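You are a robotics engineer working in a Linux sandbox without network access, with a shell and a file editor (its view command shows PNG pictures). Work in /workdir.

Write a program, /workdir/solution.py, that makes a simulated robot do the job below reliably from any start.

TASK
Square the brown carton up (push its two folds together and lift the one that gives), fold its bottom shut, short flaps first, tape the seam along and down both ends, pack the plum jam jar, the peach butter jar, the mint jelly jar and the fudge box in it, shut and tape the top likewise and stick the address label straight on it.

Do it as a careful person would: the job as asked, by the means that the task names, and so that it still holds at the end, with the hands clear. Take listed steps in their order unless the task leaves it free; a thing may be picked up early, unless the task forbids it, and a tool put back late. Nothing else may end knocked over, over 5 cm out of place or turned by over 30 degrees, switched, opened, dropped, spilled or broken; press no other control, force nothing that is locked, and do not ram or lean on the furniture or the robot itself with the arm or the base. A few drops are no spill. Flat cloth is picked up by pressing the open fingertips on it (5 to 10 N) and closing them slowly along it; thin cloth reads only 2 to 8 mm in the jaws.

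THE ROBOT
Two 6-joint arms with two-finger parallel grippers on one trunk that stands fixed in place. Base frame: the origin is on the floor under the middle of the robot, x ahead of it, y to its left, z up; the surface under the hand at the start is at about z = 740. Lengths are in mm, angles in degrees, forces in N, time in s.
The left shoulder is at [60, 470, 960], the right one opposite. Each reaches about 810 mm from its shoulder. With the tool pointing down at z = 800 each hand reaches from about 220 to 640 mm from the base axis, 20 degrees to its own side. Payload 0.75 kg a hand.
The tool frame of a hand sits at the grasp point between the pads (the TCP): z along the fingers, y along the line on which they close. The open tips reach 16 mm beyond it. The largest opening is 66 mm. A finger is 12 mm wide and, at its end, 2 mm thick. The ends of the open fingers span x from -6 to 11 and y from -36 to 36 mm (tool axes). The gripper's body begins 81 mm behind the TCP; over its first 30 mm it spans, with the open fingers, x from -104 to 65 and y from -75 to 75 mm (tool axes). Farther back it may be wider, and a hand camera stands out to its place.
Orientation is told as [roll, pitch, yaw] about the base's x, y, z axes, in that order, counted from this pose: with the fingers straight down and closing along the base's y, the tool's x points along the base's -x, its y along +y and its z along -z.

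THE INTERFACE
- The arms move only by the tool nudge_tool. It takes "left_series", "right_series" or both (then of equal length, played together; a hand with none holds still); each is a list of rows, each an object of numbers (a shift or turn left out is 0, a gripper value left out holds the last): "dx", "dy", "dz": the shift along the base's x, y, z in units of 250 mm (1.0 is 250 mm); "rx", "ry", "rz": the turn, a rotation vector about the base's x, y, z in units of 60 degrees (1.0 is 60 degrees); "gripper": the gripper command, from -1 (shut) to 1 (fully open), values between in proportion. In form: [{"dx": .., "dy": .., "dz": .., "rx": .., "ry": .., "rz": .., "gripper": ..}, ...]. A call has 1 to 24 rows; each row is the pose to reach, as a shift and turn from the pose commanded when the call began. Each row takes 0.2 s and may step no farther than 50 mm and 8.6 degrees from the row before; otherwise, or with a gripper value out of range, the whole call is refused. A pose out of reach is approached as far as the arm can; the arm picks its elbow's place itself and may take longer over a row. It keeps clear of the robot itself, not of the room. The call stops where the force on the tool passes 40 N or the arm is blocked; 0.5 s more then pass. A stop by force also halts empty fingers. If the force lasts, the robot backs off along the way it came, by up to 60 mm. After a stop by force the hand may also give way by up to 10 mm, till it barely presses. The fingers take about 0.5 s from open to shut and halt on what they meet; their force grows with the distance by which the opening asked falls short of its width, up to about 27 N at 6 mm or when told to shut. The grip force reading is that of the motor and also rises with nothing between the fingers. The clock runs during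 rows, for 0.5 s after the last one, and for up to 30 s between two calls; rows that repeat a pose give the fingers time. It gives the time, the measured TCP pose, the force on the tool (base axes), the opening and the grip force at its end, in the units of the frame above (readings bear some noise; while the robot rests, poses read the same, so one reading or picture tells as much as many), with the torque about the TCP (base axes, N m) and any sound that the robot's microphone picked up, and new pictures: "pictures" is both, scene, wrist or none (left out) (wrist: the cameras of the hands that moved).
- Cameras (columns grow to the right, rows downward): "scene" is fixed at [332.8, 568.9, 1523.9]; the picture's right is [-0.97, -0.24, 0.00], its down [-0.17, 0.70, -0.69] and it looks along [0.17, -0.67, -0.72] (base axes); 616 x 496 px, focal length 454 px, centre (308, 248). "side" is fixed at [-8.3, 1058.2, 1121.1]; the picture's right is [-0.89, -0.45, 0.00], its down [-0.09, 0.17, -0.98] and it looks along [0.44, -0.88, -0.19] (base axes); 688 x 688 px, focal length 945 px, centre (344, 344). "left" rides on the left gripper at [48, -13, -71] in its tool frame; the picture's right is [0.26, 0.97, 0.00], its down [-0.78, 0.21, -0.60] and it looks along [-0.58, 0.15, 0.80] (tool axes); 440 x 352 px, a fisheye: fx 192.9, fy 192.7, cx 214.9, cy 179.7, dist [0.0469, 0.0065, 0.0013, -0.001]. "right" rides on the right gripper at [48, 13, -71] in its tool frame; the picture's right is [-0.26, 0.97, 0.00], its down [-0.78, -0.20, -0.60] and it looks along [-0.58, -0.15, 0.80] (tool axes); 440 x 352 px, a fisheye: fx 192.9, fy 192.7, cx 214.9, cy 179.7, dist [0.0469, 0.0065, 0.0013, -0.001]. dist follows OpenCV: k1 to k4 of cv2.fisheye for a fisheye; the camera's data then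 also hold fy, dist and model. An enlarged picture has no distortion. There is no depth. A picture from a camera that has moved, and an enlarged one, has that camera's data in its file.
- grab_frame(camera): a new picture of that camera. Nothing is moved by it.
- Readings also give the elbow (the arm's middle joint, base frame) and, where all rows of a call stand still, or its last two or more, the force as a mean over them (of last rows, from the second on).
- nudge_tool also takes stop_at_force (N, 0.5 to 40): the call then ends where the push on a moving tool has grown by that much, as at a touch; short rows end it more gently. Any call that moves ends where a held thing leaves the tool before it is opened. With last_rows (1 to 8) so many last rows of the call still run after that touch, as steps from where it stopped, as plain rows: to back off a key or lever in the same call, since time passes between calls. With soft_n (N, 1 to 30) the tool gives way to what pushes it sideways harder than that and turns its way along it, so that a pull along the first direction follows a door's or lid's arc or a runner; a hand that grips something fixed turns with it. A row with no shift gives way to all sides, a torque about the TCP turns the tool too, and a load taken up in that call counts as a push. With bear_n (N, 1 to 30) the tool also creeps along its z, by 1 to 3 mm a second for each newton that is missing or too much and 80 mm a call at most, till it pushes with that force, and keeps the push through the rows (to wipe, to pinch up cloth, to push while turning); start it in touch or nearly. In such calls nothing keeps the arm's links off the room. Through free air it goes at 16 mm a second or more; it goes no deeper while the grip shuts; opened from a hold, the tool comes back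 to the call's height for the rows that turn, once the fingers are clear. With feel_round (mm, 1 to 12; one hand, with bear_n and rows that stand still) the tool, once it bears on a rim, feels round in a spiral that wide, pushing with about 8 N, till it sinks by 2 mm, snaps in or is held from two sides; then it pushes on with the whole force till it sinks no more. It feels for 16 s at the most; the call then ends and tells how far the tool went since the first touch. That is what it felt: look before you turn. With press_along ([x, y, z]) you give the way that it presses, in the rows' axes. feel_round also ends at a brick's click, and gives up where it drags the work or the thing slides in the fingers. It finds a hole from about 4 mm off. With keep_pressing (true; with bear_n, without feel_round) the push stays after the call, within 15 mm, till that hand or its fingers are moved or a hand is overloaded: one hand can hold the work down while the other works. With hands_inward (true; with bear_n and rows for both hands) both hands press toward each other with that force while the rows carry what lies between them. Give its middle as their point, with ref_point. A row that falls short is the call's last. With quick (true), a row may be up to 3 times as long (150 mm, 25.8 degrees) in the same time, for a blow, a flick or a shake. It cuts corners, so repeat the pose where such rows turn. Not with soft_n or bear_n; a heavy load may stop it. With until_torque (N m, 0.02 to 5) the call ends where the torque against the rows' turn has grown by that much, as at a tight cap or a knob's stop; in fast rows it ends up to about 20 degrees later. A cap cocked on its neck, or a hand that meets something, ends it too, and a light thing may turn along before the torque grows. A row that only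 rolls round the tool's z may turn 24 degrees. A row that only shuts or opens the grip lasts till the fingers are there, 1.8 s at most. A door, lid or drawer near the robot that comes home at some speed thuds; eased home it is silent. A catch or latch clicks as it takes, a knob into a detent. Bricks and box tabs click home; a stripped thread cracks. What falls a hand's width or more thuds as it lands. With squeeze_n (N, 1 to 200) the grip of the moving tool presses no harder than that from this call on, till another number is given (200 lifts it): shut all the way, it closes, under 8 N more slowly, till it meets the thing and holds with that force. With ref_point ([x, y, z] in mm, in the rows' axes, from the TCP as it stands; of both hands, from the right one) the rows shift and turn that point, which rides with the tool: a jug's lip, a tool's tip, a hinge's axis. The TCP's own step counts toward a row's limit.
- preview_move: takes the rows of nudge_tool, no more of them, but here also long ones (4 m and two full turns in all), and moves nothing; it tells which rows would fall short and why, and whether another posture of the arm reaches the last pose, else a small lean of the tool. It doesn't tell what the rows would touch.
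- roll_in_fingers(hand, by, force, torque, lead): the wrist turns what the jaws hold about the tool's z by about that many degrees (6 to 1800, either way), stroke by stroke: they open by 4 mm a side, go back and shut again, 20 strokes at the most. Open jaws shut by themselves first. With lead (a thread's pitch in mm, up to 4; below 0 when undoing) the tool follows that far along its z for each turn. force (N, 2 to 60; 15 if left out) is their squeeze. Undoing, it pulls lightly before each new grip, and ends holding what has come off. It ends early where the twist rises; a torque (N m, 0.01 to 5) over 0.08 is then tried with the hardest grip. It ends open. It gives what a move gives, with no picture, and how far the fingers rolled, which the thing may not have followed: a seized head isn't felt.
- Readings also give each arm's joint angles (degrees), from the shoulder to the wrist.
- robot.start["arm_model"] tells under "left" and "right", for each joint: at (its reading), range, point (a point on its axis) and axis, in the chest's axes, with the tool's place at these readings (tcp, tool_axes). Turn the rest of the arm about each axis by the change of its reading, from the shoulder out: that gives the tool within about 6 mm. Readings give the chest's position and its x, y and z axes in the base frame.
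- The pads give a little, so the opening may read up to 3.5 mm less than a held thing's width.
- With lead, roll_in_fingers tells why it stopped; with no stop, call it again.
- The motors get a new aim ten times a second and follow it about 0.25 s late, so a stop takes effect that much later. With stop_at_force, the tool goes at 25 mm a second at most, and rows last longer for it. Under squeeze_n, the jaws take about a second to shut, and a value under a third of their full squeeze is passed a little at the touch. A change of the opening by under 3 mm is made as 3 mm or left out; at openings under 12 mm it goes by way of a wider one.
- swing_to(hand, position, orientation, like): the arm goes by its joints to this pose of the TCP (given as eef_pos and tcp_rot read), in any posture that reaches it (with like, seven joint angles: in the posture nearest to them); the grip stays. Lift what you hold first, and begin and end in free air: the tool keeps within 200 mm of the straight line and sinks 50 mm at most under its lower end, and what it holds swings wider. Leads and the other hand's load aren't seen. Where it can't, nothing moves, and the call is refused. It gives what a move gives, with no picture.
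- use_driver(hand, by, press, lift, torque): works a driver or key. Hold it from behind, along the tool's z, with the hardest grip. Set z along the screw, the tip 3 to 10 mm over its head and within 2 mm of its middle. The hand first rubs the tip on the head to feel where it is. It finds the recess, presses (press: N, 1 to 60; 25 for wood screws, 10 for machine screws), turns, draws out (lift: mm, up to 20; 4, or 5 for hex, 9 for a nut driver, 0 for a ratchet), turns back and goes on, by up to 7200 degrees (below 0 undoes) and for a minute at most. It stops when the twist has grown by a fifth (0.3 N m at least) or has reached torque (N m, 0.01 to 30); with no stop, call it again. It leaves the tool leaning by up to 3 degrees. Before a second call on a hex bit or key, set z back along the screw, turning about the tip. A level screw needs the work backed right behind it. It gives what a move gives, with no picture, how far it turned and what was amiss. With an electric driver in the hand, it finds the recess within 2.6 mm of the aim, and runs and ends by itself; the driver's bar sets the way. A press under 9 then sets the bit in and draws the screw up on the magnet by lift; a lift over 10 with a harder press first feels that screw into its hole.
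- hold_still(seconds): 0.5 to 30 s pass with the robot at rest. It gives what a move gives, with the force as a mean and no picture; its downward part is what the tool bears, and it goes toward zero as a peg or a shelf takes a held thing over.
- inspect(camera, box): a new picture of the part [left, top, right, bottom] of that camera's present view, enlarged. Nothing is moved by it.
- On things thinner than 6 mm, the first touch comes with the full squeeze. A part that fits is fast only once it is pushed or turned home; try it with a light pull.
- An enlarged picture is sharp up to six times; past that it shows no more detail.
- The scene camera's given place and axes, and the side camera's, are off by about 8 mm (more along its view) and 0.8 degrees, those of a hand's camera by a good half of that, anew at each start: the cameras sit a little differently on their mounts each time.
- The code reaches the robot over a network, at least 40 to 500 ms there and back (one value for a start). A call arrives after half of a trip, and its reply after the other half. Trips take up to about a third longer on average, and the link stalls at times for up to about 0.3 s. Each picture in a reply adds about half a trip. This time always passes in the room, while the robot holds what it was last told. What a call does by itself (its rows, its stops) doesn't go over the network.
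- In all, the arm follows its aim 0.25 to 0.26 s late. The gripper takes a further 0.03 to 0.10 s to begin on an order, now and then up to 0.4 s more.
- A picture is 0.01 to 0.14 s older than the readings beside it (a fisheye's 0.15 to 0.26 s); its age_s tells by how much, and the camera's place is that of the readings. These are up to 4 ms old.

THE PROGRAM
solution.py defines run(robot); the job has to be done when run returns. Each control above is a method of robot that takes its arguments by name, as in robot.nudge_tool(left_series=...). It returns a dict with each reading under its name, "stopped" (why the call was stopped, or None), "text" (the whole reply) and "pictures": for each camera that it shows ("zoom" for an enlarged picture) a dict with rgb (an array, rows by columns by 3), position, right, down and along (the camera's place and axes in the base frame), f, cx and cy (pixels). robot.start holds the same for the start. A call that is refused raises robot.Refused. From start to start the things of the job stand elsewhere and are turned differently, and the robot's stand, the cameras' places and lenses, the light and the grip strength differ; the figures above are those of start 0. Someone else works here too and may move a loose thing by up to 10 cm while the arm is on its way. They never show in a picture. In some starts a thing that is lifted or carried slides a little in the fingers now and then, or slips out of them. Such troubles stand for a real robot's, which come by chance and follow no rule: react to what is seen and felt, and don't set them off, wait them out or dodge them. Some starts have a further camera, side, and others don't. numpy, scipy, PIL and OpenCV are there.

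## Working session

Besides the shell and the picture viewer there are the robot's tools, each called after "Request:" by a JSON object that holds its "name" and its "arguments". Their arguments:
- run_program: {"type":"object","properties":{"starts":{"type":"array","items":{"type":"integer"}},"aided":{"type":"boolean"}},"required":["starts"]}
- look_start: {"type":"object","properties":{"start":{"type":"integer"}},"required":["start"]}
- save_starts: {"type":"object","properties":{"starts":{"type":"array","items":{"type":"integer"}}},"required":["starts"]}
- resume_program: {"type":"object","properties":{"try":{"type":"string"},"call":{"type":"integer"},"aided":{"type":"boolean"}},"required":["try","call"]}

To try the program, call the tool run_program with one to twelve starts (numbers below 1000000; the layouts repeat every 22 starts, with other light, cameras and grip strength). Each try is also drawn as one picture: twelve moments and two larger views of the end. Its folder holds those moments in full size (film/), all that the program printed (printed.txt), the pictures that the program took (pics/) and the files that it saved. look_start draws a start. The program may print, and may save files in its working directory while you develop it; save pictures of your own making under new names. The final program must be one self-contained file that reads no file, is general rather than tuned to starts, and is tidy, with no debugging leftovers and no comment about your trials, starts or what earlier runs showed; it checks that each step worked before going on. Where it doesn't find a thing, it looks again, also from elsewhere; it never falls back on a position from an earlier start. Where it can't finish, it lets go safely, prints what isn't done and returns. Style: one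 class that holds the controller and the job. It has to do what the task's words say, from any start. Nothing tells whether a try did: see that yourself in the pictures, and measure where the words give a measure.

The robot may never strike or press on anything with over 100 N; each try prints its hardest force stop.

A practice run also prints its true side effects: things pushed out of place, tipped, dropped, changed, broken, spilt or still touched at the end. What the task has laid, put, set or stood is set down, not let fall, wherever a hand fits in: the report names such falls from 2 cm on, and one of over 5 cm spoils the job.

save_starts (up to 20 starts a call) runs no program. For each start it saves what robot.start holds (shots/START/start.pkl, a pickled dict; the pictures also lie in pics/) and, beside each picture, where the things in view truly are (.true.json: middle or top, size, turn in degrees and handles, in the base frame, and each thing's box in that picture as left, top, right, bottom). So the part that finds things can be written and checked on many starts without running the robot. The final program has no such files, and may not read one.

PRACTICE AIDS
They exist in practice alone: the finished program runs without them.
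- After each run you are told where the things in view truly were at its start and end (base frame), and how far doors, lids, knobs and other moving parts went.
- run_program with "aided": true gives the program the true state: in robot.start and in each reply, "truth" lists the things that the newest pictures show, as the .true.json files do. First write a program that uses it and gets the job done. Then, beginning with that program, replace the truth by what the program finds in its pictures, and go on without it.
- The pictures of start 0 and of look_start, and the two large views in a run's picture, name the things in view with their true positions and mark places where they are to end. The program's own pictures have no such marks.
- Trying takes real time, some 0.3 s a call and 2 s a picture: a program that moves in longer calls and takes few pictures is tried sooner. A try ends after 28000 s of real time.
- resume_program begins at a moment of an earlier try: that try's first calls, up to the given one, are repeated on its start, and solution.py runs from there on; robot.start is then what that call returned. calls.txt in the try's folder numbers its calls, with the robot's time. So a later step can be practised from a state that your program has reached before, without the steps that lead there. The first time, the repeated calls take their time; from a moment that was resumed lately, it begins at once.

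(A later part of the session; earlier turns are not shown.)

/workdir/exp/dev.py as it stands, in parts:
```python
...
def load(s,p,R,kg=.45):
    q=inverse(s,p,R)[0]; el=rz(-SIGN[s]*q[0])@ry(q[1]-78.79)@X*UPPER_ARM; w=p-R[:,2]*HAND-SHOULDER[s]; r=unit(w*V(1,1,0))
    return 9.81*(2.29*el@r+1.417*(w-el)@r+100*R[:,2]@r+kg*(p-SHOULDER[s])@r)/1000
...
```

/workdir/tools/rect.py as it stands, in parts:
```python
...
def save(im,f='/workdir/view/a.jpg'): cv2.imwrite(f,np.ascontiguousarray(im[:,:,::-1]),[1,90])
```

```bash
cd /workdir && cat exp/dev.py mk pv exp/tour.py; echo ------; cat exp/common.py
```

```text
import pickle, base64, json, time, zlib
np.set_printoptions(precision=1, suppress=True, linewidth=170)
V=vec; K=tuple(SIGN.items())
class Dev(CartonPacker):
    def __init__(self, robot):
        if 'left_eef_pos' not in robot.start: robot.start.update(robot.hold_still(seconds=.5))
        super().__init__(robot); self.truth={}; self.fresh={}; self.note(robot.start)
        if ST: self.__dict__.update(pickle.loads(zlib.decompress(base64.b64decode(ST))))
    def state(self, tag):
        d={k:v for k,v in self.__dict__.items() if k not in ('robot','reply','truth','fresh','views')}
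        with open('state.txt','a') as f: f.write(json.dumps([tag,self.reply['time'],base64.b64encode(zlib.compress(pickle.dumps(d))).decode()])+'\n')
    def note(self, r):
        t=r.get('truth') or []
        if isinstance(t,dict): t=t['things']
        self.fresh={x['name']:x for x in t}; self.truth.update(self.fresh)
    def plan_rows(self, paths, speed, turn):
        for s in paths:
            m=max(reach(s,*w[:2]) for w in paths[s])
            if m>604: print('  ! far',s,round(m))
        rows=super().plan_rows(paths,speed,turn)
        for s in paths:
            q=min((r[s][0] for r in rows),key=joint_room)
            if joint_room(q)<1: print('  ! limit',s,q)
            if min(abs(r[s][0][4]) for r in rows)<8: print('  ! singular',s)
        return rows
    def move(self,*a,**k):
        ok=super().move(*a,**k)
        extra=[l[:150] for l in self.reply['text'].split('\n') if not l.startswith(('left_','right_','time','chest')) and 'joints allow' not in l]
        if extra: print('  !',extra)
        return ok
    def show(self, tag='', sides=('left','right')):
        o=[str(tag)]
        for s in sides:
            p=self.pose(s)[0]; o.append('%s %s e%s F%s o%.1f'%(s[0],np.round(p).astype(int),np.round(p-self.goal(s)[0]).astype(int),np.round(self.force(s)).astype(int),self.opening(s)))
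        print(' '.join(' '.join(o).split()))
    def zoom(self, cam, p, half):
        c=CAMS[cam]; d=np.asarray(p,float)-c['position']; z=d@c['along']
        u=c['cx']+c['f']*(d@c['right'])/z; v=c['cy']+c['f']*(d@c['down'])/z; h=c['f']*half/z; H,W=2*c['cy'],2*c['cx']; hw=h*W/H
        r=self.robot.inspect(camera=cam,box=[int(max(0,u-hw)),int(max(0,v-h)),int(min(W,u+hw)),int(min(H,v+h))]); self.note(r); return r
    def snap(self, cam):
        r=self.robot.grab_frame(camera=cam); self.note(r); return r
    def joints_truth(self, tag=''):
        t=self.fresh; c=t.get('brown carton')
        print(tag,'C',c and (c['centre'],c['yaw'],c['tilt']),' '.join('%s=%g'%(''.join(w[0] for w in n.split()[2:]),x['now']) for n,x in sorted(t.items()) if 'now' in x))
def load(s,p,R,kg=.45):
    q=inverse(s,p,R)[0]; el=rz(-SIGN[s]*q[0])@ry(q[1]-78.79)@X*UPPER_ARM; w=p-R[:,2]*HAND-SHOULDER[s]; r=unit(w*V(1,1,0))
    return 9.81*(2.29*el@r+1.417*(w-el)@r+100*R[:,2]@r+kg*(p-SHOULDER[s])@r)/1000
def chk(tag,s,poses,kg=0,n=6):
    ps=[poses[0][:2]]+[blend(a,b,(i+1)/n) for a,b in zip(poses,poses[1:]) for i in range(n)]; o=[]
    for q in inverse(s,*ps[0]):
        qs=[q]
        for p in ps[1:]: qs.append(min((x+360*np.round((qs[-1]-x)/360) for x in inverse(s,*p)),key=lambda x:np.abs(x-qs[-1]).sum()))
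        o.append('room %d bend %d'%(min(map(joint_room,qs)),min(abs(q[4]) for q in qs)))
    print(tag,s,'reach %d load %.1f'%(max(reach(s,*p) for p in ps),max(load(s,*p,kg) for p in ps)),'| A',o[0],'| B',o[1])
RG=rz(180)@DOWN; pass
def gunR(al,az=0): return rz(az)@ry(al)@rx(90)
def gun_truth(b,G0):
    t=b.fresh.get('red tape gun')
    if not t: return None
    H=V(*t['handles'][0]); d=V(*t['centre'])-H
    def f(x):
        G=Rotation.from_rotvec(x).as_matrix()@G0
        return np.r_[G@V(94.3,17.2,0)-d,(math.degrees(math.acos(G[2,2]))-t['tilt'])*1.5,x*.5]
    r=least_squares(f,V(.01,.01,.01)); return H,Rotation.from_rotvec(r.x).as_matrix()@G0
def work_truth(b,az):
    t=b.fresh['brown carton']; C=V(*t['centre'])+rz(t['yaw']+90)@V(74.5,0,50); a=wrap(t['yaw']-az,180)+az
    return C,rz(a),a
def _peek(b,tag=''):
    b.show(tag); c=b.things[CARTON][0]; b.zoom(b.cam,c,150); b.joints_truth()
def _up(b):
    b.snap('scene'); t=b.fresh['brown carton']; b.things[CARTON]=V(*t['centre'][:2],840)+rz(t['yaw']-90)@V(74.5,0,0),wrap(t['yaw']+10,180)-10
    for n in SIZES:
        t=b.truth.get({GUN:'red tape gun'}.get(n,n))
        if t and n!=CARTON: b.things[n]=V(*t['centre']),t['yaw']
    c,a=b.things[CARTON]; print('C',c,a,*[n[:4]+str(np.round(rz(-a)@(b.things[n][0]-c))) for n in JARS+(FUDGE,) if n in b.things and np.linalg.norm(b.things[n][0]-c)<130])
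Dev.peek=_peek; Dev.up=_up; Dev.cam='scene'

def _gun(b):
    p,R=b.pose('right'); G=R@b.gun_grip[1].T; c=p+G@(V(150,0,0)-b.gun_grip[0])
    for cam in ('scene','side','right'):
        if cam in CAMS: b.zoom(cam,c,130)
        elif cam=='right': b.snap(cam)
        g=gun_truth(b,G)
        if g: return g
def _mg(b):
    g=_gun(b); p,R=b.pose('right'); gr=g[1].T@(p-g[0]); a=to_rotvec(g[1].T@R@RG.T); print('  grip',gr,a)
    b.gun_grip=V(gr[0],0,gr[2]),ry(a[1])@RG
def _tr(b,l):
    c,az=b.things[CARTON]; W=rz(az); g=_gun(b) if b.verbose else None; s=''
    if g: s='true %s a%.0f c%s'%(np.round(W.T@(g[0]+g[1]@ROLLER-c)),math.degrees(math.asin(-g[1][2,0])),b.fresh.get('brown carton',{}).get('centre'))
    print(l,'t%.2f'%(b.torque('right')@W[:,1]),'e',np.round(W.T@(b.pose('right')[0]-b.goal('right')[0])),'F%.0f'%b.force('right')[2],s)
Dev.measure_gun=_mg; Dev.tape_report=_tr; Dev.verbose=True
#!/bin/bash
# usage: ./mk exp/file.py [start [run tag]]   (prints the call number to resume from)
cd /workdir; cat src/[a-y]_*.py > solution.py
python3 - "$2" "$3" "$4" >> solution.py <<'P'
import json,sys,glob
s=sys.argv[1]
if s: print('\nCAMS={k:{a:(np.array(b) if isinstance(b,list) else b) for a,b in v.items()} for k,v in',{c:json.load(open(f'/workdir/shots/{s}/pics/000_{c}.json')) for c in('scene','side') if glob.glob(f'/workdir/shots/{s}/pics/000_{c}.json')},'.items()}')
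st=None
if sys.argv[2]:
    d=[x for x in glob.glob('/workdir/runs/%03d*'%int(sys.argv[2]))]
    d=[x for x in d if x.endswith('start'+s) or x.endswith('_'+s)][0] if len(d)>1 else d[0]
    tag,t,st=[x for x in map(json.loads,open(d+'/state.txt')) if str(x[0])==sys.argv[3]][-1]
    n=[l.split()[0] for l in open(d+'/calls.txt') if l.split()[0].isdigit() and float(l.split()[1])<=t+.051][-1]
    print('resume',d,n,file=sys.stderr)
if isinstance(st,dict):
    import pickle,zlib,base64,numpy as np
    st=base64.b64encode(zlib.compress(pickle.dumps(dict(errors=pickle.load(open('/workdir/data/errors.pkl','rb'))[int(s)],aim={k:np.array(v[:6]) for k,v in st.items()},play={k:np.array(v[6:]) for k,v in st.items()})))).decode()
print('ST=',repr(st))
P
cat exp/dev.py $1 >> solution.py
python3 -c "import ast;ast.parse(open('/workdir/solution.py').read())"
#!/bin/bash
# usage: ./pv run cols width [first last]: montage of the run's pictures to view/a.jpg
d=$(ls -d runs/$(printf %03d $1)*); f=$(ls $d/pics/*.png | grep -v /000_ | sed -n "${4:-1},${5:-99}p")
python3 tools/mont.py view/a.jpg $2 $3 $f
TOUR=[[50,-15,125,-45,40,-115],[75,25,75,-65,100,-120],[45,15,70,-15,45,-160],[25,-15,130,60,20,-160],[50,-25,140,-45,20,-40],[60,-20,155,-130,55,-15],[60,25,65,-30,90,-15],[35,0,80,-10,80,35],[55,35,35,-15,100,50],[25,35,40,50,95,40],[-5,20,60,30,110,-20],[-35,-35,150,85,80,40],[0,-15,105,0,70,0]]
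def run(robot):
    b=Dev(robot); log=[]
    for s in SIGN: b.swing_joints(s,V(*TOUR[-1]))
    for s in SIGN:
        for q in TOUR:
            b.swing_joints(s,V(*q)); b.reply=robot.hold_still(seconds=.5); r=b.snap(s); log.append(dict(s=s,q=b.joints(s),pic=r['pictures'][s],keys=list(r)))
    b.snap('scene'); pass
    pickle.dump(dict(views=log,truth=b.truth),open('tour.pkl','wb'))
------
def RS(k,t): return Rx(-k*t)@frame(V(0,0,-1),x=V(0,-k,0))
def RY(k,t): return Rx(-k*t)@R0
def RF(p): return frame(V(math.cos(math.radians(p)),0,-math.sin(math.radians(p))),y=V(0,-1,0))
def cs(a): return math.cos(math.radians(a)),math.sin(math.radians(a))
K=(('left',1),('right',-1))
from scipy.optimize import least_squares
def gun_truth(b,G0):
    t=b.fresh.get('red tape gun')
    if not t: return None
    H=V(*t['handles'][0]); d=V(*t['centre'])-H
    def f(x):
        G=Rot.from_rotvec(x).as_matrix()@G0
        return np.r_[G@V(94.3,17.2,0)-d, (math.degrees(math.acos(abs(G[2,2]) if t['tilt']<=90 and 0 else G[2,2]))-t['tilt'])*1.5, x*.5]
    r=least_squares(f,V(.01,.01,.01)); G=Rot.from_rotvec(r.x).as_matrix()@G0
    return H,G,r.cost
def gun_report(b,G0,tag=''):
    g=gun_truth(b,G0)
    if g is None: print(tag,'no gun'); return None
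    H,G,c=g; p,R=b.pose('right'); Rg=G.T@R; gr=G.T@(p-H)
    print(tag,'roller',np.round(H+G@ROLLER),'u',np.round(G[:,0],2).tolist(),'w',np.round(G[:,2],2).tolist(),'grasp',np.round(gr),'gam %.0f inplane %.0f'%(math.degrees(math.atan2(Rg[2,2],Rg[0,2])),math.degrees(math.asin(Rg[1,2]))),'c%.1f'%c)
    return gr,Rg,G
def carton_truth(b):
    """centre of the upper face and rotation (x toward the back wall) of the bottom-up carton"""
    t=b.fresh['brown carton']; Y=Rz(t['yaw']+90); return V(*t['centre'])+Y@V(74.5,0,50),Y
RG=Rz(180)@R0
def RN(p): return Ry(-(90-p))@R0
def work_truth(b,az):
    t=b.fresh['brown carton']; Y=Rz(t['yaw']+90); C=V(*t['centre'])+Y@V(74.5,0,50)
    a=t['yaw']; a=(a-az+90)%180-90+az
    return C,Rz(a),a
```

```bash
cd /workdir && for e in e3 e6 e7 e9 e20 e25 e29 e30; do echo "=== $e"; cat exp/$e.py; done
```

```text
=== e3
def run(robot):
    b=Bot(robot,ST)
    X=465;YL=182;YR=-162
    def RL(t): return Rx(-t)@frame(V(0,0,-1),x=V(0,1,0))
    def RR(t): return Rx(t)@frame(V(0,0,-1),x=V(0,-1,0))
    b.path(left=[tip((X,YL+15,748),RL(15))],right=[tip((X,YR-15,748),RR(12))],v=40)
    b.path(left=[tip((X,YL+15,744),RL(15))],right=[tip((X,YR-15,746),RR(20))],v=40)
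    b.path(left=[tip((X,YL-6,744),RL(15))],right=[tip((X,YR+6,746),RR(20))],v=20); b.show('in')
    b.path(left=[tip((X,YL-6,744),RL(18))],right=[tip((X,YR+8,785),RR(20))],v=30); b.show('up')
    for d in (10,14,18,22,26,30):
        b.path(left=[tip((X,YL-d,744),RL(18))],right=[tip((X,YR+d,785),RR(20))],v=20); b.show(d)
        b.zoom('scene',V(X,0,780),200); b.carton()
        if b.truth['brown carton back wall']['now']<174: break
    else: return
    b.state('pop')
    for a in (25,35,50,70,90):
        r=145; d=r*(1-math.cos(math.radians(a))); e=-8 if a<40 else -3
        b.path(left=[tip((X,YL+e-d*.7,744),RL(15+a*.4))],right=[tip((X,YR-e+d*.3,746+(r-5)*math.sin(math.radians(a))),RR(20))],v=50); b.show(a)
        b.zoom('scene',V(X,0,800),200); b.carton()
        if b.truth['brown carton back wall']['now']>177: return
    b.state('sq')
    b.by('right',(0,-60,0),v=30); b.by('right',(0,-30,60)); b.show('off')
    b.zoom('scene',V(X,0,800),200); b.carton()
=== e6
def run(robot):
    b=Bot(robot,ST)
    X=465
    def RL(t): return Rx(-t)@frame(V(0,0,-1),x=V(0,1,0))
    def RR(t): return Rx(t)@frame(V(0,0,-1),x=V(0,-1,0))
    yl=b.cmd['left'][0][1]+16*b.cmd['left'][1][1,2]; pr=b.cmd['right'][0]+16*b.cmd['right'][1][:,2]; print(yl,pr)
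    def at(a,r=200):
        c,s=math.cos(math.radians(a)),math.sin(math.radians(a))
        b.path(left=[tip((X,yl-r*(1-c),744+r*s),RL(51+a*.3))],right=[tip(pr-V(0,min(a,10)*.5,0),RR(20+a*.15))],v=50); b.show(a)
    for a in (4,10,20,30,40,50):
        at(a)
        if a>4: b.zoom('scene',V(X,0,860),200); b.carton()
    b.state('over')
    for a in (40,30,20,10,0): 
        at(a)
    b.zoom('scene',V(X,0,860),200); b.carton()
    b.path(left=[(b.cmd['left'][0]+V(0,40,10),None)],right=[(b.cmd['right'][0]+V(0,-50,0),None)],v=30)
    b.zoom('scene',V(X,0,860),200); b.carton()
    b.state('done')
=== e7
def plan():
    C=V(462,-43,815); T=25
    lean=Rx(11.7); G={}
    for s,k in (('left',1),('right',-1)):
        R=lean@frame(V(math.cos(math.radians(T)),0,-math.sin(math.radians(T))),y=V(0,1,0))
        G[s]=(C+V(0,k*101,0)+lean@V(-85,0,15),R)
    return C,G
def at(C,G,c,R,sh=0): 
    o={}
    for s,k in (('left',1),('right',-1)):
        m=V(0,k*101,0); o[s]=[(c+R@(m+Rx(sh)@(G[s][0]-C-m)),R@Rx(sh)@G[s][1])]
    return o
WAY=((V(440,-20,860),Ry(15),-5),(V(420,0,885),Ry(40),-11.7),(V(400,0,895),Ry(65),-11.7),(V(400,0,875),Ry(90),-11.7))
def run(robot):
    b=Bot(robot,ST)
    b.path(left=[(b.cmd['left'][0]+V(0,30,200),None)],right=[(b.cmd['right'][0]+V(0,-30,80),None)])
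    C,G=plan()
    for s in G:
        p,R=G[s]; b.swing(s,p-R[:,2]*70+V(0,0,80),R)
    b.path(**{s:[(G[s][0]-G[s][1][:,2]*60,None,50),(G[s][0],None,50)] for s in G},v=80); b.show('at')
    b.zoom('scene',C,220); b.carton()
    b.path(**{s:[(None,None,0)] for s in G},hold=4); b.show('grip')
    for w in WAY:
        b.path(**at(C,G,*w),v=100); b.show('w'); b.zoom('scene',w[0],220); b.carton()
    b.state('air')
    b.path(**at(C,G,V(400,0,858),Ry(90),-11.7),v=40); b.show('down')
    b.path(**{s:[(None,None,40)] for s in G},hold=3)
    b.path(**{s:[(b.cmd[s][0]+V(-20,0,60),Ry(-20)@b.cmd[s][1])] for s in G})
    b.zoom('scene',V(420,0,860),220); b.carton()
    b.state('stood')
=== e9
def RS(k,t): return Rx(-k*t)@frame(V(0,0,-1),x=V(0,-k,0))
def RY(k,t): return Rx(-k*t)@R0
def RF(p): return frame(V(math.cos(math.radians(p)),0,-math.sin(math.radians(p))),y=V(0,-1,0))
def cs(a): return math.cos(math.radians(a)),math.sin(math.radians(a))
K=(('left',1),('right',-1))
def run(robot):
    b=Bot(robot,ST)
    C=V(397,13,906)
    def look(t): b.show(t); b.zoom('scene',C,170); b.carton()
    b.path(left=[tip((397,140,1000),RS(1,45))+(50,),tip((397,135,850),RS(1,60)),tip((397,65,830),RS(1,60)),tip((397,150,850),RS(1,60)),tip((397,150,1000),RS(1,45))+(0,)],
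           right=[tip((380,-170,1030),RY(-1,35))+(0,)]*5,v=80); look('pushed')
    t=b.truth; C[:2]=(V(*t['brown carton left wall']['centre'])+t['brown carton right wall']['centre'])[:2]/2; print(C)
    def arc(a,k,r=46,out=0):
        c,n=cs(a); return V(0,k*(101.5-r*n+(2+out)*c),r*c+(2+out)*n)
    def way(L,**kw): b.path(**{s:[tip(C+arc(a,k,r,o)+V(8,0,0)+RY(k,t)@V(0,k*g/2,0),RY(k,t))+(g,) for a,r,o,t,g in L] for s,k in K},**kw)
    way([(0,50,30,25,0),(0,50,0,25,0),(25,50,0,20,0),(50,46,0,10,30),(75,42,0,5,60),(100,38,0,5,60),(125,35,0,5,60)],v=60); look(125)
    for g in (30,16,8):
        b.path(**{s:[tip(C+V(8,k*(104-g/2),-25),RY(k,5))+(g,)] for s,k in K},v=30,hold=1); look(g)
    b.path(**{s:[tip(C+V(8,k*85,-22),RY(k,5))+(60,),tip(C+V(8,k*85,50),RY(k,10))] for s,k in K},v=50); look('rel')
    b.state('short')
    def lng(L,**kw):
        o={}
        for s,k in K:
            o[s]=[]
            for a,r,out,dy in L:
                c,n=cs(a); o[s].append(tip(C+V(k*(74.5-r*n+(5+out)*c),k*dy,4+r*c+(3+out)*n),RS(k,45))+(0,))
        b.path(**o,**kw)
    lng([(0,100,0,100),(0,110,25,0),(0,55,25,0)])
    lng([(a,55,0,0) for a in (0,15,30)],v=50); look('30')
    lng([(45,52,0,0),(60,48,0,5)],v=50); look('60')
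    lng([(a,45,0,10) for a in (75,90,97)],v=50); look('90')
    b.state('shut')
    lng([(60,48,0,10),(30,48,10,10),(20,100,10,60)],v=60); look('rel')
    b.state('long')
=== e20
def plan(C,W):
    def pin(a,out=0,lift=0): return tip(C+W@(V(0,74.5,0)+Rx(a)@V(-72-out,lift,45)),W@Rx(a)@RN(8))
    def L(y,h,p=25): return tip(C+W@V(-20,y,h),W@Rz(-75)@RF(p))
    def Larc(a,r=58,out=0): c,n=cs(a); return L(74.5-r*n+(2+out)*c,r*c+(2+out)*n+3)
    def Rt(y,h,x=0): return tip(C+W@V(x,-y,h),W@Rz(90)@RN(50))
    def Rarc(a,r=55,out=0): c,n=cs(a); return Rt(74.5-r*n+(2+out)*c,r*c+(2+out)*n+3,-10+a*.45)
    return pin,L,Larc,Rt,Rarc
def run(robot):
    b=Bot(robot,ST)
    C=V(402,-32,911); AZ=-28
    def look(t): b.show(t); b.zoom('scene',C,170); b.carton()
    b.path(**{s:[(b.cmd[s][0]+V(-20,k*70,70),None,50*(k>0))] for s,k in K},free=True)
    C1=V(420,5,911)
    def turn(t,out=0): return plan(C+(C1-C)*t,Rz(-87+(AZ+4+87)*t))[0](0,out)
    q=chk('t','left',[turn(0,60)]+[turn(t) for t in np.linspace(0,1,7)]+[plan(C1,Rz(AZ))[0](70)])
    b.swing('right',*plan(C1,Rz(AZ))[3](170,110))
    p,R=turn(0,70); b.swing('left',p+V(0,0,30),R,q); b.go('left',*turn(0,40)); b.go('left',*turn(0),v=60); b.grip('left',0)
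    b.path(left=[turn(t) for t in np.linspace(0,1,7)],v=60,w=20); look('turned')
    C,W,AZ=work_truth(b,AZ); print(C,AZ)
    pin,L,Larc,Rt,Rarc=plan(C,W); p0=b.cmd['left']; h=C+W@V(0,74.5,0)
    def rolled(a,out=0): M=W@Rx(a)@W.T; return h+M@(p0[0]-h)-M@p0[1][:,2]*out,M@p0[1]
    b.go('right',*Rarc(0,55,20)); b.path(right=[Rarc(a) for a in (0,15,30,45,60,75,90)]+[Rt(22,-5,30)],v=50); look('right')
    b.path(left=[rolled(a) for a in (0,20,40,60,72)],v=50); look('rolled')
    b.path(left=[rolled(45)+(0,),rolled(45)+(30,),rolled(45,60)],v=50); b.by('left',(0,40,60),g=0)
    b.swing('left',*L(90,110)); b.path(left=[Larc(40,58,15)]+[Larc(a) for a in (45,60,75,88)]+[L(-17,12),L(-17,-22)],v=50); look('cross')
    b.path(right=[Rt(25,25,30),Rt(100,100,30)+(50,)]); look('hold')
    b.state('hold')
    C,W,AZ=work_truth(b,AZ); print(C,AZ)
    H=V(397,-290,769); G=Rz(6); g=H+G@V(52,0,-4)
    def roll(r,up=0,yaw=0): c,n=cs(r); return g+V(0,0,29*c+48*n-29+up),Rz(yaw)@G@Rx(r)@RG
    p,R=g,G@Rx(10)@RG; q=ik('right',p,R)[1]
    b.swing('right',p-R[:,2]*130,R,q); b.go('right',p-R[:,2]*50); b.go('right',p,v=60)
    b.grip('right',0); b.state('gun')
    b.path(right=[roll(r) for r in (10,20,30,40)],w=20)
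    b.path(right=[roll(55,30),roll(75,90,-10),roll(90,200,-25)],w=20)
    S=[V(52,0,0),RG]
    def P(x,z,al): return gunpose(C+W@V(x,0,z),al,AZ,S[0],S[1])
    b.go('right',b.cmd['right'][0]+V(0,0,100)); b.go('right',*P(150,90,45),w=20); b.go('right',*P(135,40,88),w=20)
    b.zoom('scene',C+W@V(100,0,50),160); r=gun_report(b,gunR(88,AZ),'r'); print(r[0],rv(r[1]@RG.T),C+W@V(135,0,40)); b.show(); b.carton()
    b.state('ready')
=== e25
C=V(445.5,3,911); AZ=-17
def flip(k,c,az,a,tilt,y): return tips_at(c+rz(az)@V(0,k*y,0),hand(az-k*90,tilt,180+k*a))
def way(k,sq=68):
    c0=C-V(0,0,52); c1=V(405,-5,792); hi=V(420,0,935)
    return [flip(k,c0,AZ,0,20,110),flip(k,c0,AZ,0,20,sq),flip(k,hi,AZ,0,10,sq)]+[flip(k,hi,AZ+a/26,a,10*abs(cos_sin(a)[0])**3,sq) for a in range(15,181,15)]+[flip(k,c1+V(0,0,25),-10,180,25,sq)]
def upright(b):
    b.zoom('scene',V(405,0,850),170); t=b.fresh['brown carton']; a=wrap(t['yaw']+10,180)-10
    return V(*t['centre'][:2],0)+rz(t['yaw']+90)@V(74.5,0,0),a
def run(robot):
    b=Dev(robot); ws={s:way(k) for s,k in K}
    for s,k in K:
        chk('f',s,ws[s]); p,R=ws[s][0]; b.swing(s,(p+V(0,0,80),R)); b.go(s,(p,R,66)); b.settle(s)
    def mv(i,j,**k): b.move(**{s:ws[s][i:j] for s in SIGN},**k); b.show(j)
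    mv(1,2,speed=30); mv(2,3,speed=60); mv(3,15); mv(15,16,speed=60)
    b.move(**{s:[b.shifted(s,V(0,0,799-b.pose(s)[0][2]))] for s in SIGN},speed=30); b.show('down'); print(upright(b)); b.joints_truth()
    b.move(**{s:[b.shifted(s,rz(-10)@V(0,k*50,0)),b.shifted(s,rz(-10)@V(0,k*70,150))] for s,k in K}); print(upright(b)); b.state('up')
    b.snap('scene'); T=28
    for name,s,ex in (('plum jam jar','left',1),('peach butter jar','left',-1),('mint jelly jar','right',-1)):
        k=SIGN[s]; j=V(*b.truth[name]['centre']); h=bearing(j-SHOULDER[s]); R=hand(h,90-T); g=j+V(0,0,17)-R[:,2]*8; f=rz(h)@X
        b.swing(s,(g-f*60+V(0,0,130),R)); b.go(s,(g-f*50,R,66)); b.settle(s); b.go(s,(g,R),speed=60); b.show('at',[s]); b.grip(s,0)
        b.shift(s,V(0,0,20)); b.zoom('scene',j,80); b.show('lift',[s]); print(b.fresh[name]['centre'],b.fresh[name]['tilt'])
        c,az=upright(b)
        def S(x,y,z,d): R=hand(az-k*(90-d),90-T); return c+rz(az)@V(x,-k*y,798+z)-R[:,2]*8,R
        b.go(s,(g-f*70+V(0,0,190),R),S(0,25,185,0)); b.go(s,S(0,25,120,0),speed=80); b.settle(s); b.go(s,S(ex*5,25,30,ex*5),speed=60); b.show('in',[s])
        b.go(s,S(ex*50,42,8,ex*35),speed=40); b.show('slot',[s]); b.shift(s,V(0,0,-16),options=dict(stop_at_force=7)); b.show('down',[s])
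        c1,a1=upright(b); print(c1,a1,b.fresh.get(name,{}).get('centre'))
        b.grip(s,58); b.go(s,S(ex*40,36,35,ex*30),S(0,25,45,0),speed=50); b.go(s,S(0,25,185,0)); b.shift(s,V(-40,k*170,0))
        c1,a1=upright(b); print(c1,a1,name in b.fresh and rz(-a1)@(V(*b.fresh[name]['centre'])-c1)); b.state(name[:4])
=== e29
def run(robot):
    b=Dev(robot); b.up(); t=b.truth['address label']; print(t,b.truth['label feeder']); L=V(*t['centre']); a=t['yaw']+90; W=rz(a)
    for roll in (90,-90):
        R=hand(a-70,15,roll); chk('pin','left',[tips_at(L+W@V(-49,22,0),R)]*2); print(R[:,0],inverse('left',*tips_at(L+W@V(-49,22,0),R)))
    R=hand(a-70,15,90)
    if R[0,0]>0: R=hand(a-70,15,-90)
    p=tips_at(L+W@V(-49,22,0),R)[0]; f=rz(a-70)@X
    post=int(np.argmax([joint_room(q) for q in inverse('left',p,R)]))
    b.shift('left',V(0,0,60)); b.swing('left',(p-f*60+Z*110,R),post); b.go('left',(p-f*45,R,24)); b.settle('left'); b.snap('left'); b.zoom('side',L,90); b.zoom('scene',L,90)
    b.go('left',(p,R),speed=30); b.show('at'); b.zoom('side',L,90); b.zoom('scene',L,90); b.state('at')
    b.grip('left',0); b.show('grip'); b.zoom('side',L,90)
    for d in (V(0,0,15),V(-20,0,25),V(-40,0,40)):
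        b.shift('left',d,speed=30); b.show(d); b.zoom('scene',L+V(-20,0,30),110); print(b.fresh.get('address label'))
    b.snap('left'); b.zoom('side',L+V(-60,0,80),110); b.state('label')
=== e30
def run(robot):
    b=Dev(robot); c,az=b.things[CARTON]
    def rep(t):
        b.show(t); b.zoom('scene',c,110); l=b.fresh.get('address label'); print('  ',l and (rz(-az)@(V(*l['centre'])-c),l['yaw']+90-az,l['tilt'],l['foot_top_z']))
    def P(dx,dy,z,p,r): return b.at(-49+dx,55+dy,z,rx(0)@ry(-r)@hand(-70,p,-90))
    b.swing('right',b.at(0,-60,150,hand(90,60),0))
    b.shift('left',Z*50); b.go('left',P(0,0,90,8,15)); b.settle('left'); rep('above')
    for z,p,r in ((40,8,15),(25,8,12),(14,12,5),(7,15,0)):
        b.go('left',P(0,0,z,p,r),speed=30); rep(z)
    b.state('laid')
    def D(x,y,z,o=50): return b.at(x,y,z,hand(90,60),o)
    b.go('right',D(22,25,30)); b.go('right',D(22,25,-6),speed=40); rep('press')
    b.grip('left',14); b.shift('left',-50*b.goal('left')[1][:,2]*V(1,1,0),speed=30); rep('out'); b.shift('left',V(0,60,100))
    for x,y in ((22,60),(22,5),(-22,5),(-22,32),(-22,60)): b.go('right',b.shifted('right',Z*26),D(x,y,20),D(x,y,-6),speed=70)
    b.shift('right',V(0,-80,120)); rep('end'); b.zoom('side',c,110)
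```

```bash
cd /workdir && cat exp/e26.py exp/e27.py exp/e28.py; echo; cat tools/env.py tools/summ2.py; python3 tools/summ2.py
```

```text
C=V(445.5,3,911); AZ=-17
def flip(k,c,az,a,tilt,y): return tips_at(c+rz(az)@V(0,k*y,0),hand(az-k*90,tilt,180+k*a))
def way(k,sq=68):
    c0=C-V(0,0,52); c1=V(405,-5,792); hi=V(420,0,935)
    return [flip(k,c0,AZ,0,20,110),flip(k,c0,AZ,0,20,sq),flip(k,hi,AZ,0,10,sq)]+[flip(k,hi,AZ+a/26,a,10*abs(cos_sin(a)[0])**3,sq) for a in range(15,181,15)]+[flip(k,c1+V(0,0,25),-10,180,25,sq)]
def upright(b):
    b.zoom('scene',V(405,0,850),170); t=b.fresh['brown carton']; a=wrap(t['yaw']+10,180)-10
    return V(*t['centre'][:2],0)+rz(t['yaw']-90)@V(74.5,0,0),a
def run(robot):
    b=Dev(robot)
    b.snap('scene'); T=28
    for name,s,ex in (('plum jam jar','left',1),('peach butter jar','left',-1),('mint jelly jar','right',-1)):
        k=SIGN[s]; j=V(*b.truth[name]['centre']); h=bearing(j-SHOULDER[s]); R=hand(h,90-T); g=j+V(0,0,17)-R[:,2]*8; f=rz(h)@X
        b.swing(s,(g-f*60+V(0,0,130),R)); b.go(s,(g-f*50,R,66)); b.settle(s); b.go(s,(g,R),speed=60); b.show('at',[s]); b.grip(s,0)
        b.shift(s,V(0,0,20)); b.zoom('scene',j,80); b.show('lift',[s]); print(b.fresh[name]['centre'],b.fresh[name]['tilt'])
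        c,az=upright(b)
        def S(x,y,z,d): R=hand(az-k*(90-d),90-T); return c+rz(az)@V(x,-k*y,798+z)-R[:,2]*8,R
        b.go(s,(g-f*70+V(0,0,190),R),S(0,25,185,0)); b.go(s,S(0,25,120,0),speed=80); b.settle(s); b.go(s,S(ex*5,25,30,ex*5),speed=60); b.show('in',[s])
        b.go(s,S(ex*50,42,8,ex*35),speed=40); b.show('slot',[s]); b.shift(s,V(0,0,-16),options=dict(stop_at_force=7)); b.show('down',[s])
        c1,a1=upright(b); print(c1,a1,b.fresh.get(name,{}).get('centre'))
        b.grip(s,58); b.go(s,S(ex*40,36,35,ex*30),S(0,25,45,0),speed=50); b.go(s,S(0,25,185,0)); b.shift(s,V(-40,k*170,0))
        c1,a1=upright(b); print(c1,a1,name in b.fresh and rz(-a1)@(V(*b.fresh[name]['centre'])-c1)); b.state(name[:4])
def run(robot):
    b=Dev(robot); b.up()
    for name in (JARS[2],FUDGE):
        s,g,ok=b.choose_grasp(name); print(s,g[0],g[1][:,2],ok)
        if not ok:
            b.stage(name,s,g,V(560,-440,760)); b.up(); print(b.things[name]); s,g,ok=b.choose_grasp(name); print(s,g[0],g[1][:,2],ok)
        print(b.pick(name,s,g),b.opening(s)); b.put_in(name,s,g,-1); b.up(); b.peek()
    b.state('packed'); b.hold_short_flaps(); b.state('short'); b.fold_long_flaps(); b.state('hold')
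def run(robot):
    b=Dev(robot); b.up(); b.take_gun(); b.state('gun'); b.tape_seam(); b.state('cut'); b.peek(); b.zoom('side',b.things[CARTON][0],150); b.put_gun_back(); b.up(); print(b.things[GUN],b.gun_home); b.state('back')

import glob
exec(''.join(open(f).read() for f in sorted(glob.glob('/workdir/src/[a-y]_*.py')))+'\nST=None\n'+open('/workdir/exp/dev.py').read())
from summ import truth
import glob,json
for s in range(22):
    d=truth(s)
    if s+22<40:
        for k,v in truth(s+22).items(): d.setdefault(k,v)
    def f(n):
        t=d.get(n)
        return '---' if t is None else '%d,%d,%d'%(t['centre'][0],t['centre'][1],t['yaw'])
    c=json.load(open(f'/workdir/shots/{s}/pics/000_scene.json'))
    print(s,len(glob.glob(f'/workdir/shots/{s}/pics/*.true.json')),'C',f('brown carton'),d['brown carton']['size'],'G',f('red tape gun'),'F',f('label feeder'),'|',f('plum jam jar'),f('peach butter jar'),f('mint jelly jar'),f('fudge box'),c['position'],d['brown carton']['foot_top_z'])
names=set()
for s in range(40): names|=set(truth(s))
print(names)
print([len(glob.glob(f'/workdir/shots/{s}/pics/*.true.json')) for s in range(40)])
0 4 C 447,60,-79 [200.0, 96.0, 4.0] G 439,-263,6 F 479,301,-54 | 674,227,-86 618,63,-141 595,-428,21 455,-438,-142 [332.8, 568.9, 1523.9] [740.0, 743.0]
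1 4 C 465,32,-90 [200.0, 96.0, 4.0] G 489,-313,6 F 441,330,-90 | 465,185,-122 686,249,137 575,-487,116 468,-491,-56 [165.5, 653.2, 1374.9] [740.0, 743.0]
2 4 C 465,82,-90 [200.0, 96.0, 4.0] G --- F 441,380,-90 | 665,209,-21 664,446,-117 583,-393,-55 712,-365,94 [1204.2, 324.1, 1563.6] [740.0, 743.0]
3 4 C 419,161,-101 [200.0, 96.0, 4.0] G 439,-213,6 F 428,463,-56 | 563,370,15 584,476,-104 501,-444,-145 684,-348,-18 [-72.2, 986.8, 1682.6] [740.0, 743.0]
4 4 C 409,-12,-74 [200.0, 96.0, 4.0] G 439,-363,6 F --- | 569,288,84 689,328,153 727,-484,-175 336,-528,-174 [90.3, 720.1, 1744.0] [740.0, 743.0]
5 4 C 465,182,-90 [200.0, 96.0, 4.0] G 489,-163,6 F 441,480,-90 | 648,325,-102 493,345,-11 650,-309,-155 527,-335,-108 [8.7, 944.8, 1706.4] [740.0, 743.0]
6 4 C 415,132,-90 [200.0, 96.0, 4.0] G 439,-213,6 F 391,430,-90 | 279,447,-25 630,157,79 593,-56,69 501,-423,-166 [-31.9, 1422.6, 1757.2] [740.0, 743.0]
7 4 C 453,36,-100 [200.0, 96.0, 4.0] G 439,-313,6 F 391,330,-90 | 508,362,-164 283,252,31 405,-509,-80 529,-451,39 [996.4, 244.8, 1656.7] [740.0, 743.0]
8 4 C 386,99,-85 [200.0, 96.0, 4.0] G --- F 454,354,-122 | 620,-123,-42 642,270,167 545,-446,100 741,-407,-13 [12.9, -617.6, 1690.2] [740.0, 743.0]
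9 4 C 402,13,-82 [200.0, 96.0, 4.0] G --- F 523,301,-65 | 486,439,29 504,176,174 561,-446,-170 661,-170,172 [222.6, -578.9, 1658.4] [740.0, 743.0]
10 4 C 425,117,-95 [200.0, 96.0, 4.0] G 439,-213,6 F 409,441,-103 | 531,321,68 379,308,-78 706,-194,-50 404,-459,36 [35.5, 1244.1, 2030.1] [740.0, 743.0]
11 4 C 384,72,-79 [200.0, 96.0, 4.0] G --- F 385,280,-85 | 597,365,-34 431,476,-103 459,-510,74 681,-314,71 [-360.8, 430.1, 1966.3] [740.0, 743.0]
12 4 C 443,7,-71 [200.0, 96.0, 4.0] G 489,-363,6 F --- | 650,-94,-150 694,172,-123 748,-460,-147 527,-538,-96 [377.0, 554.2, 1597.8] [740.0, 743.0]
13 4 C 501,161,-92 [200.0, 96.0, 4.0] G 439,-213,6 F 391,430,-90 | 507,366,-42 634,317,-69 664,-345,-157 563,-383,175 [282.3, -519.6, 1620.7] [740.0, 743.0]
14 4 C 386,21,20 [200.0, 96.0, 4.0] G 439,-313,6 F 379,255,-72 | 642,171,-117 588,284,141 664,-423,-89 474,-163,59 [161.4, 1072.6, 1955.6] [740.0, 743.0]
15 4 C 475,-2,-109 [200.0, 96.0, 4.0] G 439,-413,6 F 352,243,-86 | 561,210,69 651,-87,-65 329,-549,-86 643,-213,41 [1123.8, 684.9, 1645.3] [740.0, 743.0]
16 4 C 395,25,-91 [200.0, 96.0, 4.0] G 439,-313,6 F 518,394,-77 | 688,231,-163 439,236,-159 648,-356,7 615,-144,-161 [206.0, 745.7, 1414.7] [740.0, 743.0]
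17 4 C 416,-11,-99 [200.0, 96.0, 4.0] G --- F 429,288,-95 | 640,378,106 503,162,83 651,-199,123 685,-422,43 [748.2, -484.6, 1699.3] [740.0, 743.0]
18 4 C 369,-97,-62 [200.0, 96.0, 4.0] G 439,-413,6 F 476,196,-119 | 616,-104,-114 512,355,9 433,-595,84 649,-278,35 [383.5, 573.5, 1620.6] [740.0, 743.0]
19 4 C 401,107,-75 [200.0, 96.0, 4.0] G 439,-213,6 F --- | 608,142,15 497,286,-42 686,-239,56 423,-390,13 [-44.3, 363.5, 1676.9] [740.0, 743.0]
20 4 C 451,50,-91 [200.0, 96.0, 4.0] G 439,-263,6 F 449,296,-85 | 598,195,-175 598,282,41 662,-90,76 493,-469,102 [1312.7, -261.3, 1812.1] [740.0, 743.0]
21 4 C 415,132,-90 [200.0, 96.0, 4.0] G 439,-213,6 F 391,430,-90 | 630,59,-81 623,299,-121 518,-406,36 658,-238,30 [13.7, 909.4, 1716.7] [740.0, 743.0]
{'brown carton back bottom flap', 'brown carton right wall', 'brown carton inside', 'brown carton back top flap', 'brown carton right bottom flap', 'brown carton left bottom flap', 'label feeder', 'red tape gun', 'brown carton', 'peach butter jar', 'brown carton left wall', 'brown carton right top flap', 'brown carton left top flap', 'address label', 'fudge box', 'brown carton front top flap', 'mint jelly jar', 'brown carton back wall', 'brown carton front bottom flap', 'plum jam jar'}
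[4, 4, 4, 4, 4, 4, 4, 4, 4, 4, 4, 4, 4, 4, 4, 4, 4, 4, 4, 4, 4, 4, 4, 4, 4, 4, 4, 4, 4, 4, 4, 4, 4, 4, 4, 4, 4, 4, 4, 4]
```

View /workdir/start0/pics/000_scene.png

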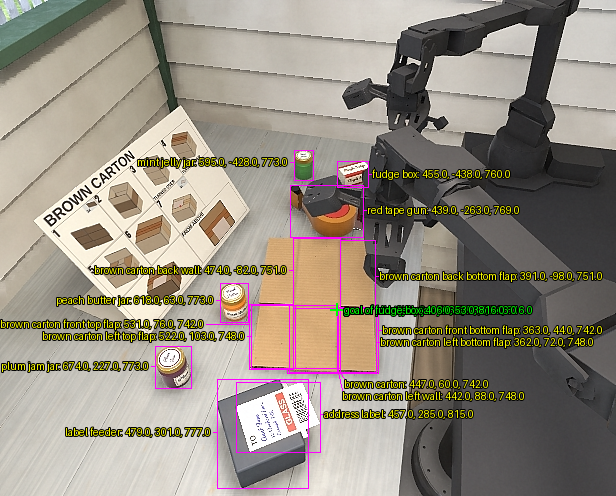

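```bash
cd /workdir && cat tools/tcal.py; ls runs | tail -30; python3 - <<'P'
import pickle,numpy as np
from PIL import Image
d=pickle.load(open('data/tour14.pkl','rb'))
v=d['views']; print(len(v), v[0].keys(), v[0]['pic'].keys())
ims=[Image.fromarray(x['pic']['rgb']).resize((264,211)) for x in v[:13]]+[Image.fromarray(x['pic']['rgb']).resize((264,211)) for x in v[13:15]]
M=Image.new('RGB',(264*5,211*3))
for i,m in enumerate(ims): M.paste(m,(264*(i%5),211*(i//5)))
M.save('view/a.jpg',quality=88)
P
```

```text
exec(open('/workdir/tools/env.py').read())
np.set_printoptions(precision=2)
def offline(): 
    b=CartonPacker.__new__(CartonPacker); b.errors={s:np.zeros(15) for s in SIGN}; return b
def tour(b,s):
    d=pickle.load(open(f'/workdir/data/tour{s}.pkl','rb')); vs=[]
    for r in d['views']:
        v=dict(r['pic']); v['side'],v['joints']=r['s'],r['q']; p,R=forward(r['s'],r['q'])
        v['mount']=R.T@(v['position']-p),R.T@np.c_[v['right'],v['down'],v['along']]; vs.append(b.place_camera(v))
    return vs,d['truth']
if __name__=='__main__':
    z=np.load('/workdir/data/z.npy'); out={}
    REF={(n,s):z[12+15*i:27+15*i] for i,(n,s) in enumerate((n,s) for n in (11,3,7,9) for s in SIGN)}
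    for n in (2,3,7,9,11,14):
        b=offline(); vs,t=tour(b,n); t0=time.time(); k=b.calibrate(vs); print(n,'inliers',k,'%.1fs'%(time.time()-t0)); out[n]=b.errors
        for s in SIGN:
            print(' ',s[0],b.errors[s][:6],b.errors[s][6:9].round(1),b.errors[s][9:12].round(1),b.errors[s][12:])
            if (n,s) in REF: print('   ',REF[n,s][:6],REF[n,s][12:].round(1))
    pickle.dump(out,open('/workdir/data/errors.pkl','wb'))
046_start3
046_start7
046_start9
047_start11
047_start14
047_start2
047_start3
047_start7
047_start9
048_start14
048_start2
048_start3
049_start2
050_start2
051_start2
052_start2
053_start2
054_start2
055_start0
056_start2
057_start2
058_start2
059_start11
059_start2
059_start7
060_start2
061_start2
062_start2
063_start2
064_start2
26 dict_keys(['s', 'q', 'pic', 'keys']) dict_keys(['position', 'right', 'down', 'along', 'f', 'cx', 'cy', 'fy', 'dist', 'model', 'age_s', 'rgb'])
```

View /workdir/view/a.jpg

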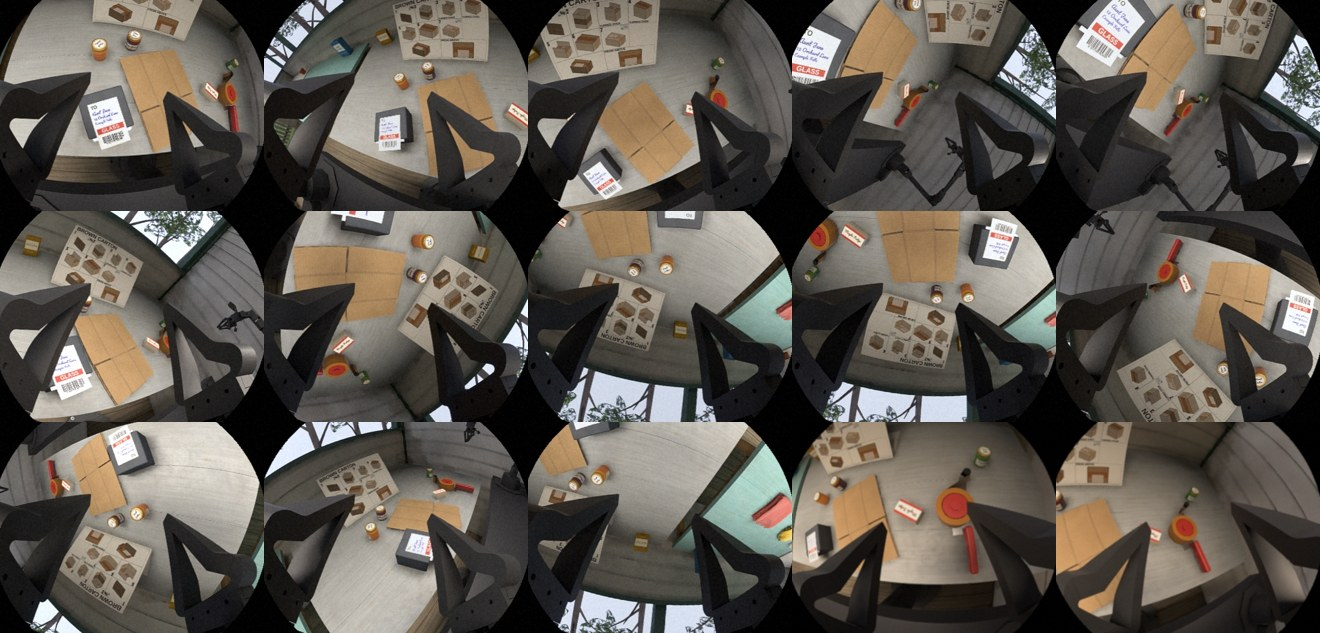

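```bash
cd /workdir && python3 - <<'P'
import pickle,json
d=pickle.load(open('data/tour14.pkl','rb'))
for k,v in d['truth'].items(): print(json.dumps(v)[:330])
P
ls runs/064_start2; head -5 runs/064_start2/calls.txt; tail -2 runs/064_start2/calls.txt; cat tools/summ.py | head -12
```

```text
{"name": "brown carton", "centre": [386.0, 21.0, 742.0], "size": [200.0, 96.0, 4.0], "yaw": 20.0, "tilt": 0, "foot_top_z": [740.0, 743.0]}
{"name": "plum jam jar", "centre": [642.0, 171.0, 773.0], "size": [52.0, 52.0, 66.0], "yaw": -117.0, "tilt": 0, "foot_top_z": [740.0, 806.0]}
{"name": "brown carton inside", "top": [400.0, -19.0, 816.0], "size": [188.0, 133.0], "yaw": 20.0}
{"name": "peach butter jar", "centre": [588.0, 284.0, 773.0], "size": [52.0, 52.0, 66.0], "yaw": 141.0, "tilt": 0, "foot_top_z": [740.0, 806.0]}
{"name": "mint jelly jar", "centre": [664.0, -423.0, 773.0], "size": [52.0, 52.0, 66.0], "yaw": -89.0, "tilt": 0, "foot_top_z": [740.0, 806.0]}
{"name": "fudge box", "centre": [474.0, -163.0, 760.0], "size": [80.0, 45.0, 40.0], "yaw": 59.0, "tilt": 0, "foot_top_z": [740.0, 780.0]}
{"name": "address label", "centre": [354.0, 247.0, 815.0], "size": [76.0, 114.0, 0.0], "yaw": -72.0, "tilt": 0, "foot_top_z": [814.0, 816.0]}
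{"name": "brown carton left bottom flap", "centre": [387.0, -65.0, 748.0], "handles": [[419.0, -84.0, 749.0]], "moves": "turns", "axis": [0.94, 0.34, 0.03], "pivot": [375.0, -30.0, 748.0], "now": 0.0, "shut_open": [90.0, 0.0]}
{"name": "brown carton left wall", "centre": [360.0, 11.0, 748.0], "moves": "turns", "axis": [0.34, -0.94, 0.0], "pivot": [428.0, 36.0, 749.0], "now": 2.0, "shut_open": [90.0, 0.0]}
{"name": "brown carton front bottom flap", "centre": [415.0, -59.0, 742.0], "handles": [[394.0, -97.0, 742.0]], "moves": "turns", "axis": [-0.94, -0.34, 0.0], "pivot": [402.0, -25.0, 742.0], "now": 0.0, "shut_open": [90.0, 0.0]}
{"name": "brown carton left top flap", "centre": [332.0, 88.0, 748.0], "handles": [[323.0, 114.0, 748.0]], "moves": "turns", "axis": [-0.94, -0.34, -0.03], "pivot": [345.0, 53.0, 748.0], "now": 0.0, "shut_open": [90.0, 0.0]}
{"name": "brown carton front top flap", "centre": [357.0, 101.0, 742.0], "handles": [[347.0, 127.0, 742.0]], "moves": "turns", "axis": [0.94, 0.34, 0.0], "pivot": [369.0, 66.0, 742.0], "now": 0.0, "shut_open": [90.0, 0.0]}
{"name": "red tape gun", "centre": [439.0, -313.0, 769.0], "size": [307.0, 125.0, 58.0], "yaw": 6.0, "tilt": 0, "foot_top_z": [740.0, 798.0], "handles": [[347.0, -340.0, 769.0]]}
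{"name": "brown carton back bottom flap", "centre": [551.0, -10.0, 751.0], "handles": [[591.0, -26.0, 751.0]], "moves": "turns", "axis": [0.94, 0.34, 0.0], "pivot": [538.0, 24.0, 751.0], "now": 0.0, "shut_open": [90.0, 0.0]}
{"name": "brown carton back wall", "centre": [522.0, 70.0, 751.0], "moves": "turns", "axis": [0.34, -0.94, 0.0], "pivot": [616.0, 104.0, 749.0], "now": 178.0, "shut_open": [90.0, 0.0]}
{"name": "label feeder", "centre": [379.0, 255.0, 777.0], "size": [120.0, 118.0, 75.0], "yaw": -72.0, "tilt": 0, "foot_top_z": [740.0, 815.0]}
{"name": "brown carton back top flap", "centre": [493.0, 150.0, 751.0], "handles": [[484.0, 177.0, 751.0]], "moves": "turns", "axis": [-0.94, -0.34, 0.0], "pivot": [506.0, 115.0, 751.0], "now": 0.0, "shut_open": [90.0, 0.0]}
{"name": "brown carton right top flap", "centre": [521.0, 155.0, 744.0], "handles": [[511.0, 182.0, 744.0]], "moves": "turns", "axis": [0.94, 0.34, 0.03], "pivot": [533.0, 121.0, 744.0], "now": -0.0, "shut_open": [90.0, 0.0]}
calls.txt
film
film.png
pics
printed.txt
solution.py
state.txt
1 2.2 s swing_to
2 4.3 s swing_to
3 5.9 s nudge_tool
4 7.0 s nudge_tool
5 7.8 s nudge_tool
393 579.1 s inspect
394 579.2 s inspect
import json,glob,sys,pickle
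def truth(s):
    d={}
    for f in sorted(glob.glob(f'/workdir/shots/{s}/pics/*.true.json')):
        for t in json.load(open(f))['things']:
            d.setdefault(t['name'],t)
    return d
if __name__=='__main__':
  for s in range(22):
    d=truth(s)
    print('---',s, len(glob.glob(f'/workdir/shots/{s}/pics/*.true.json')))
    for n,t in d.items():
```

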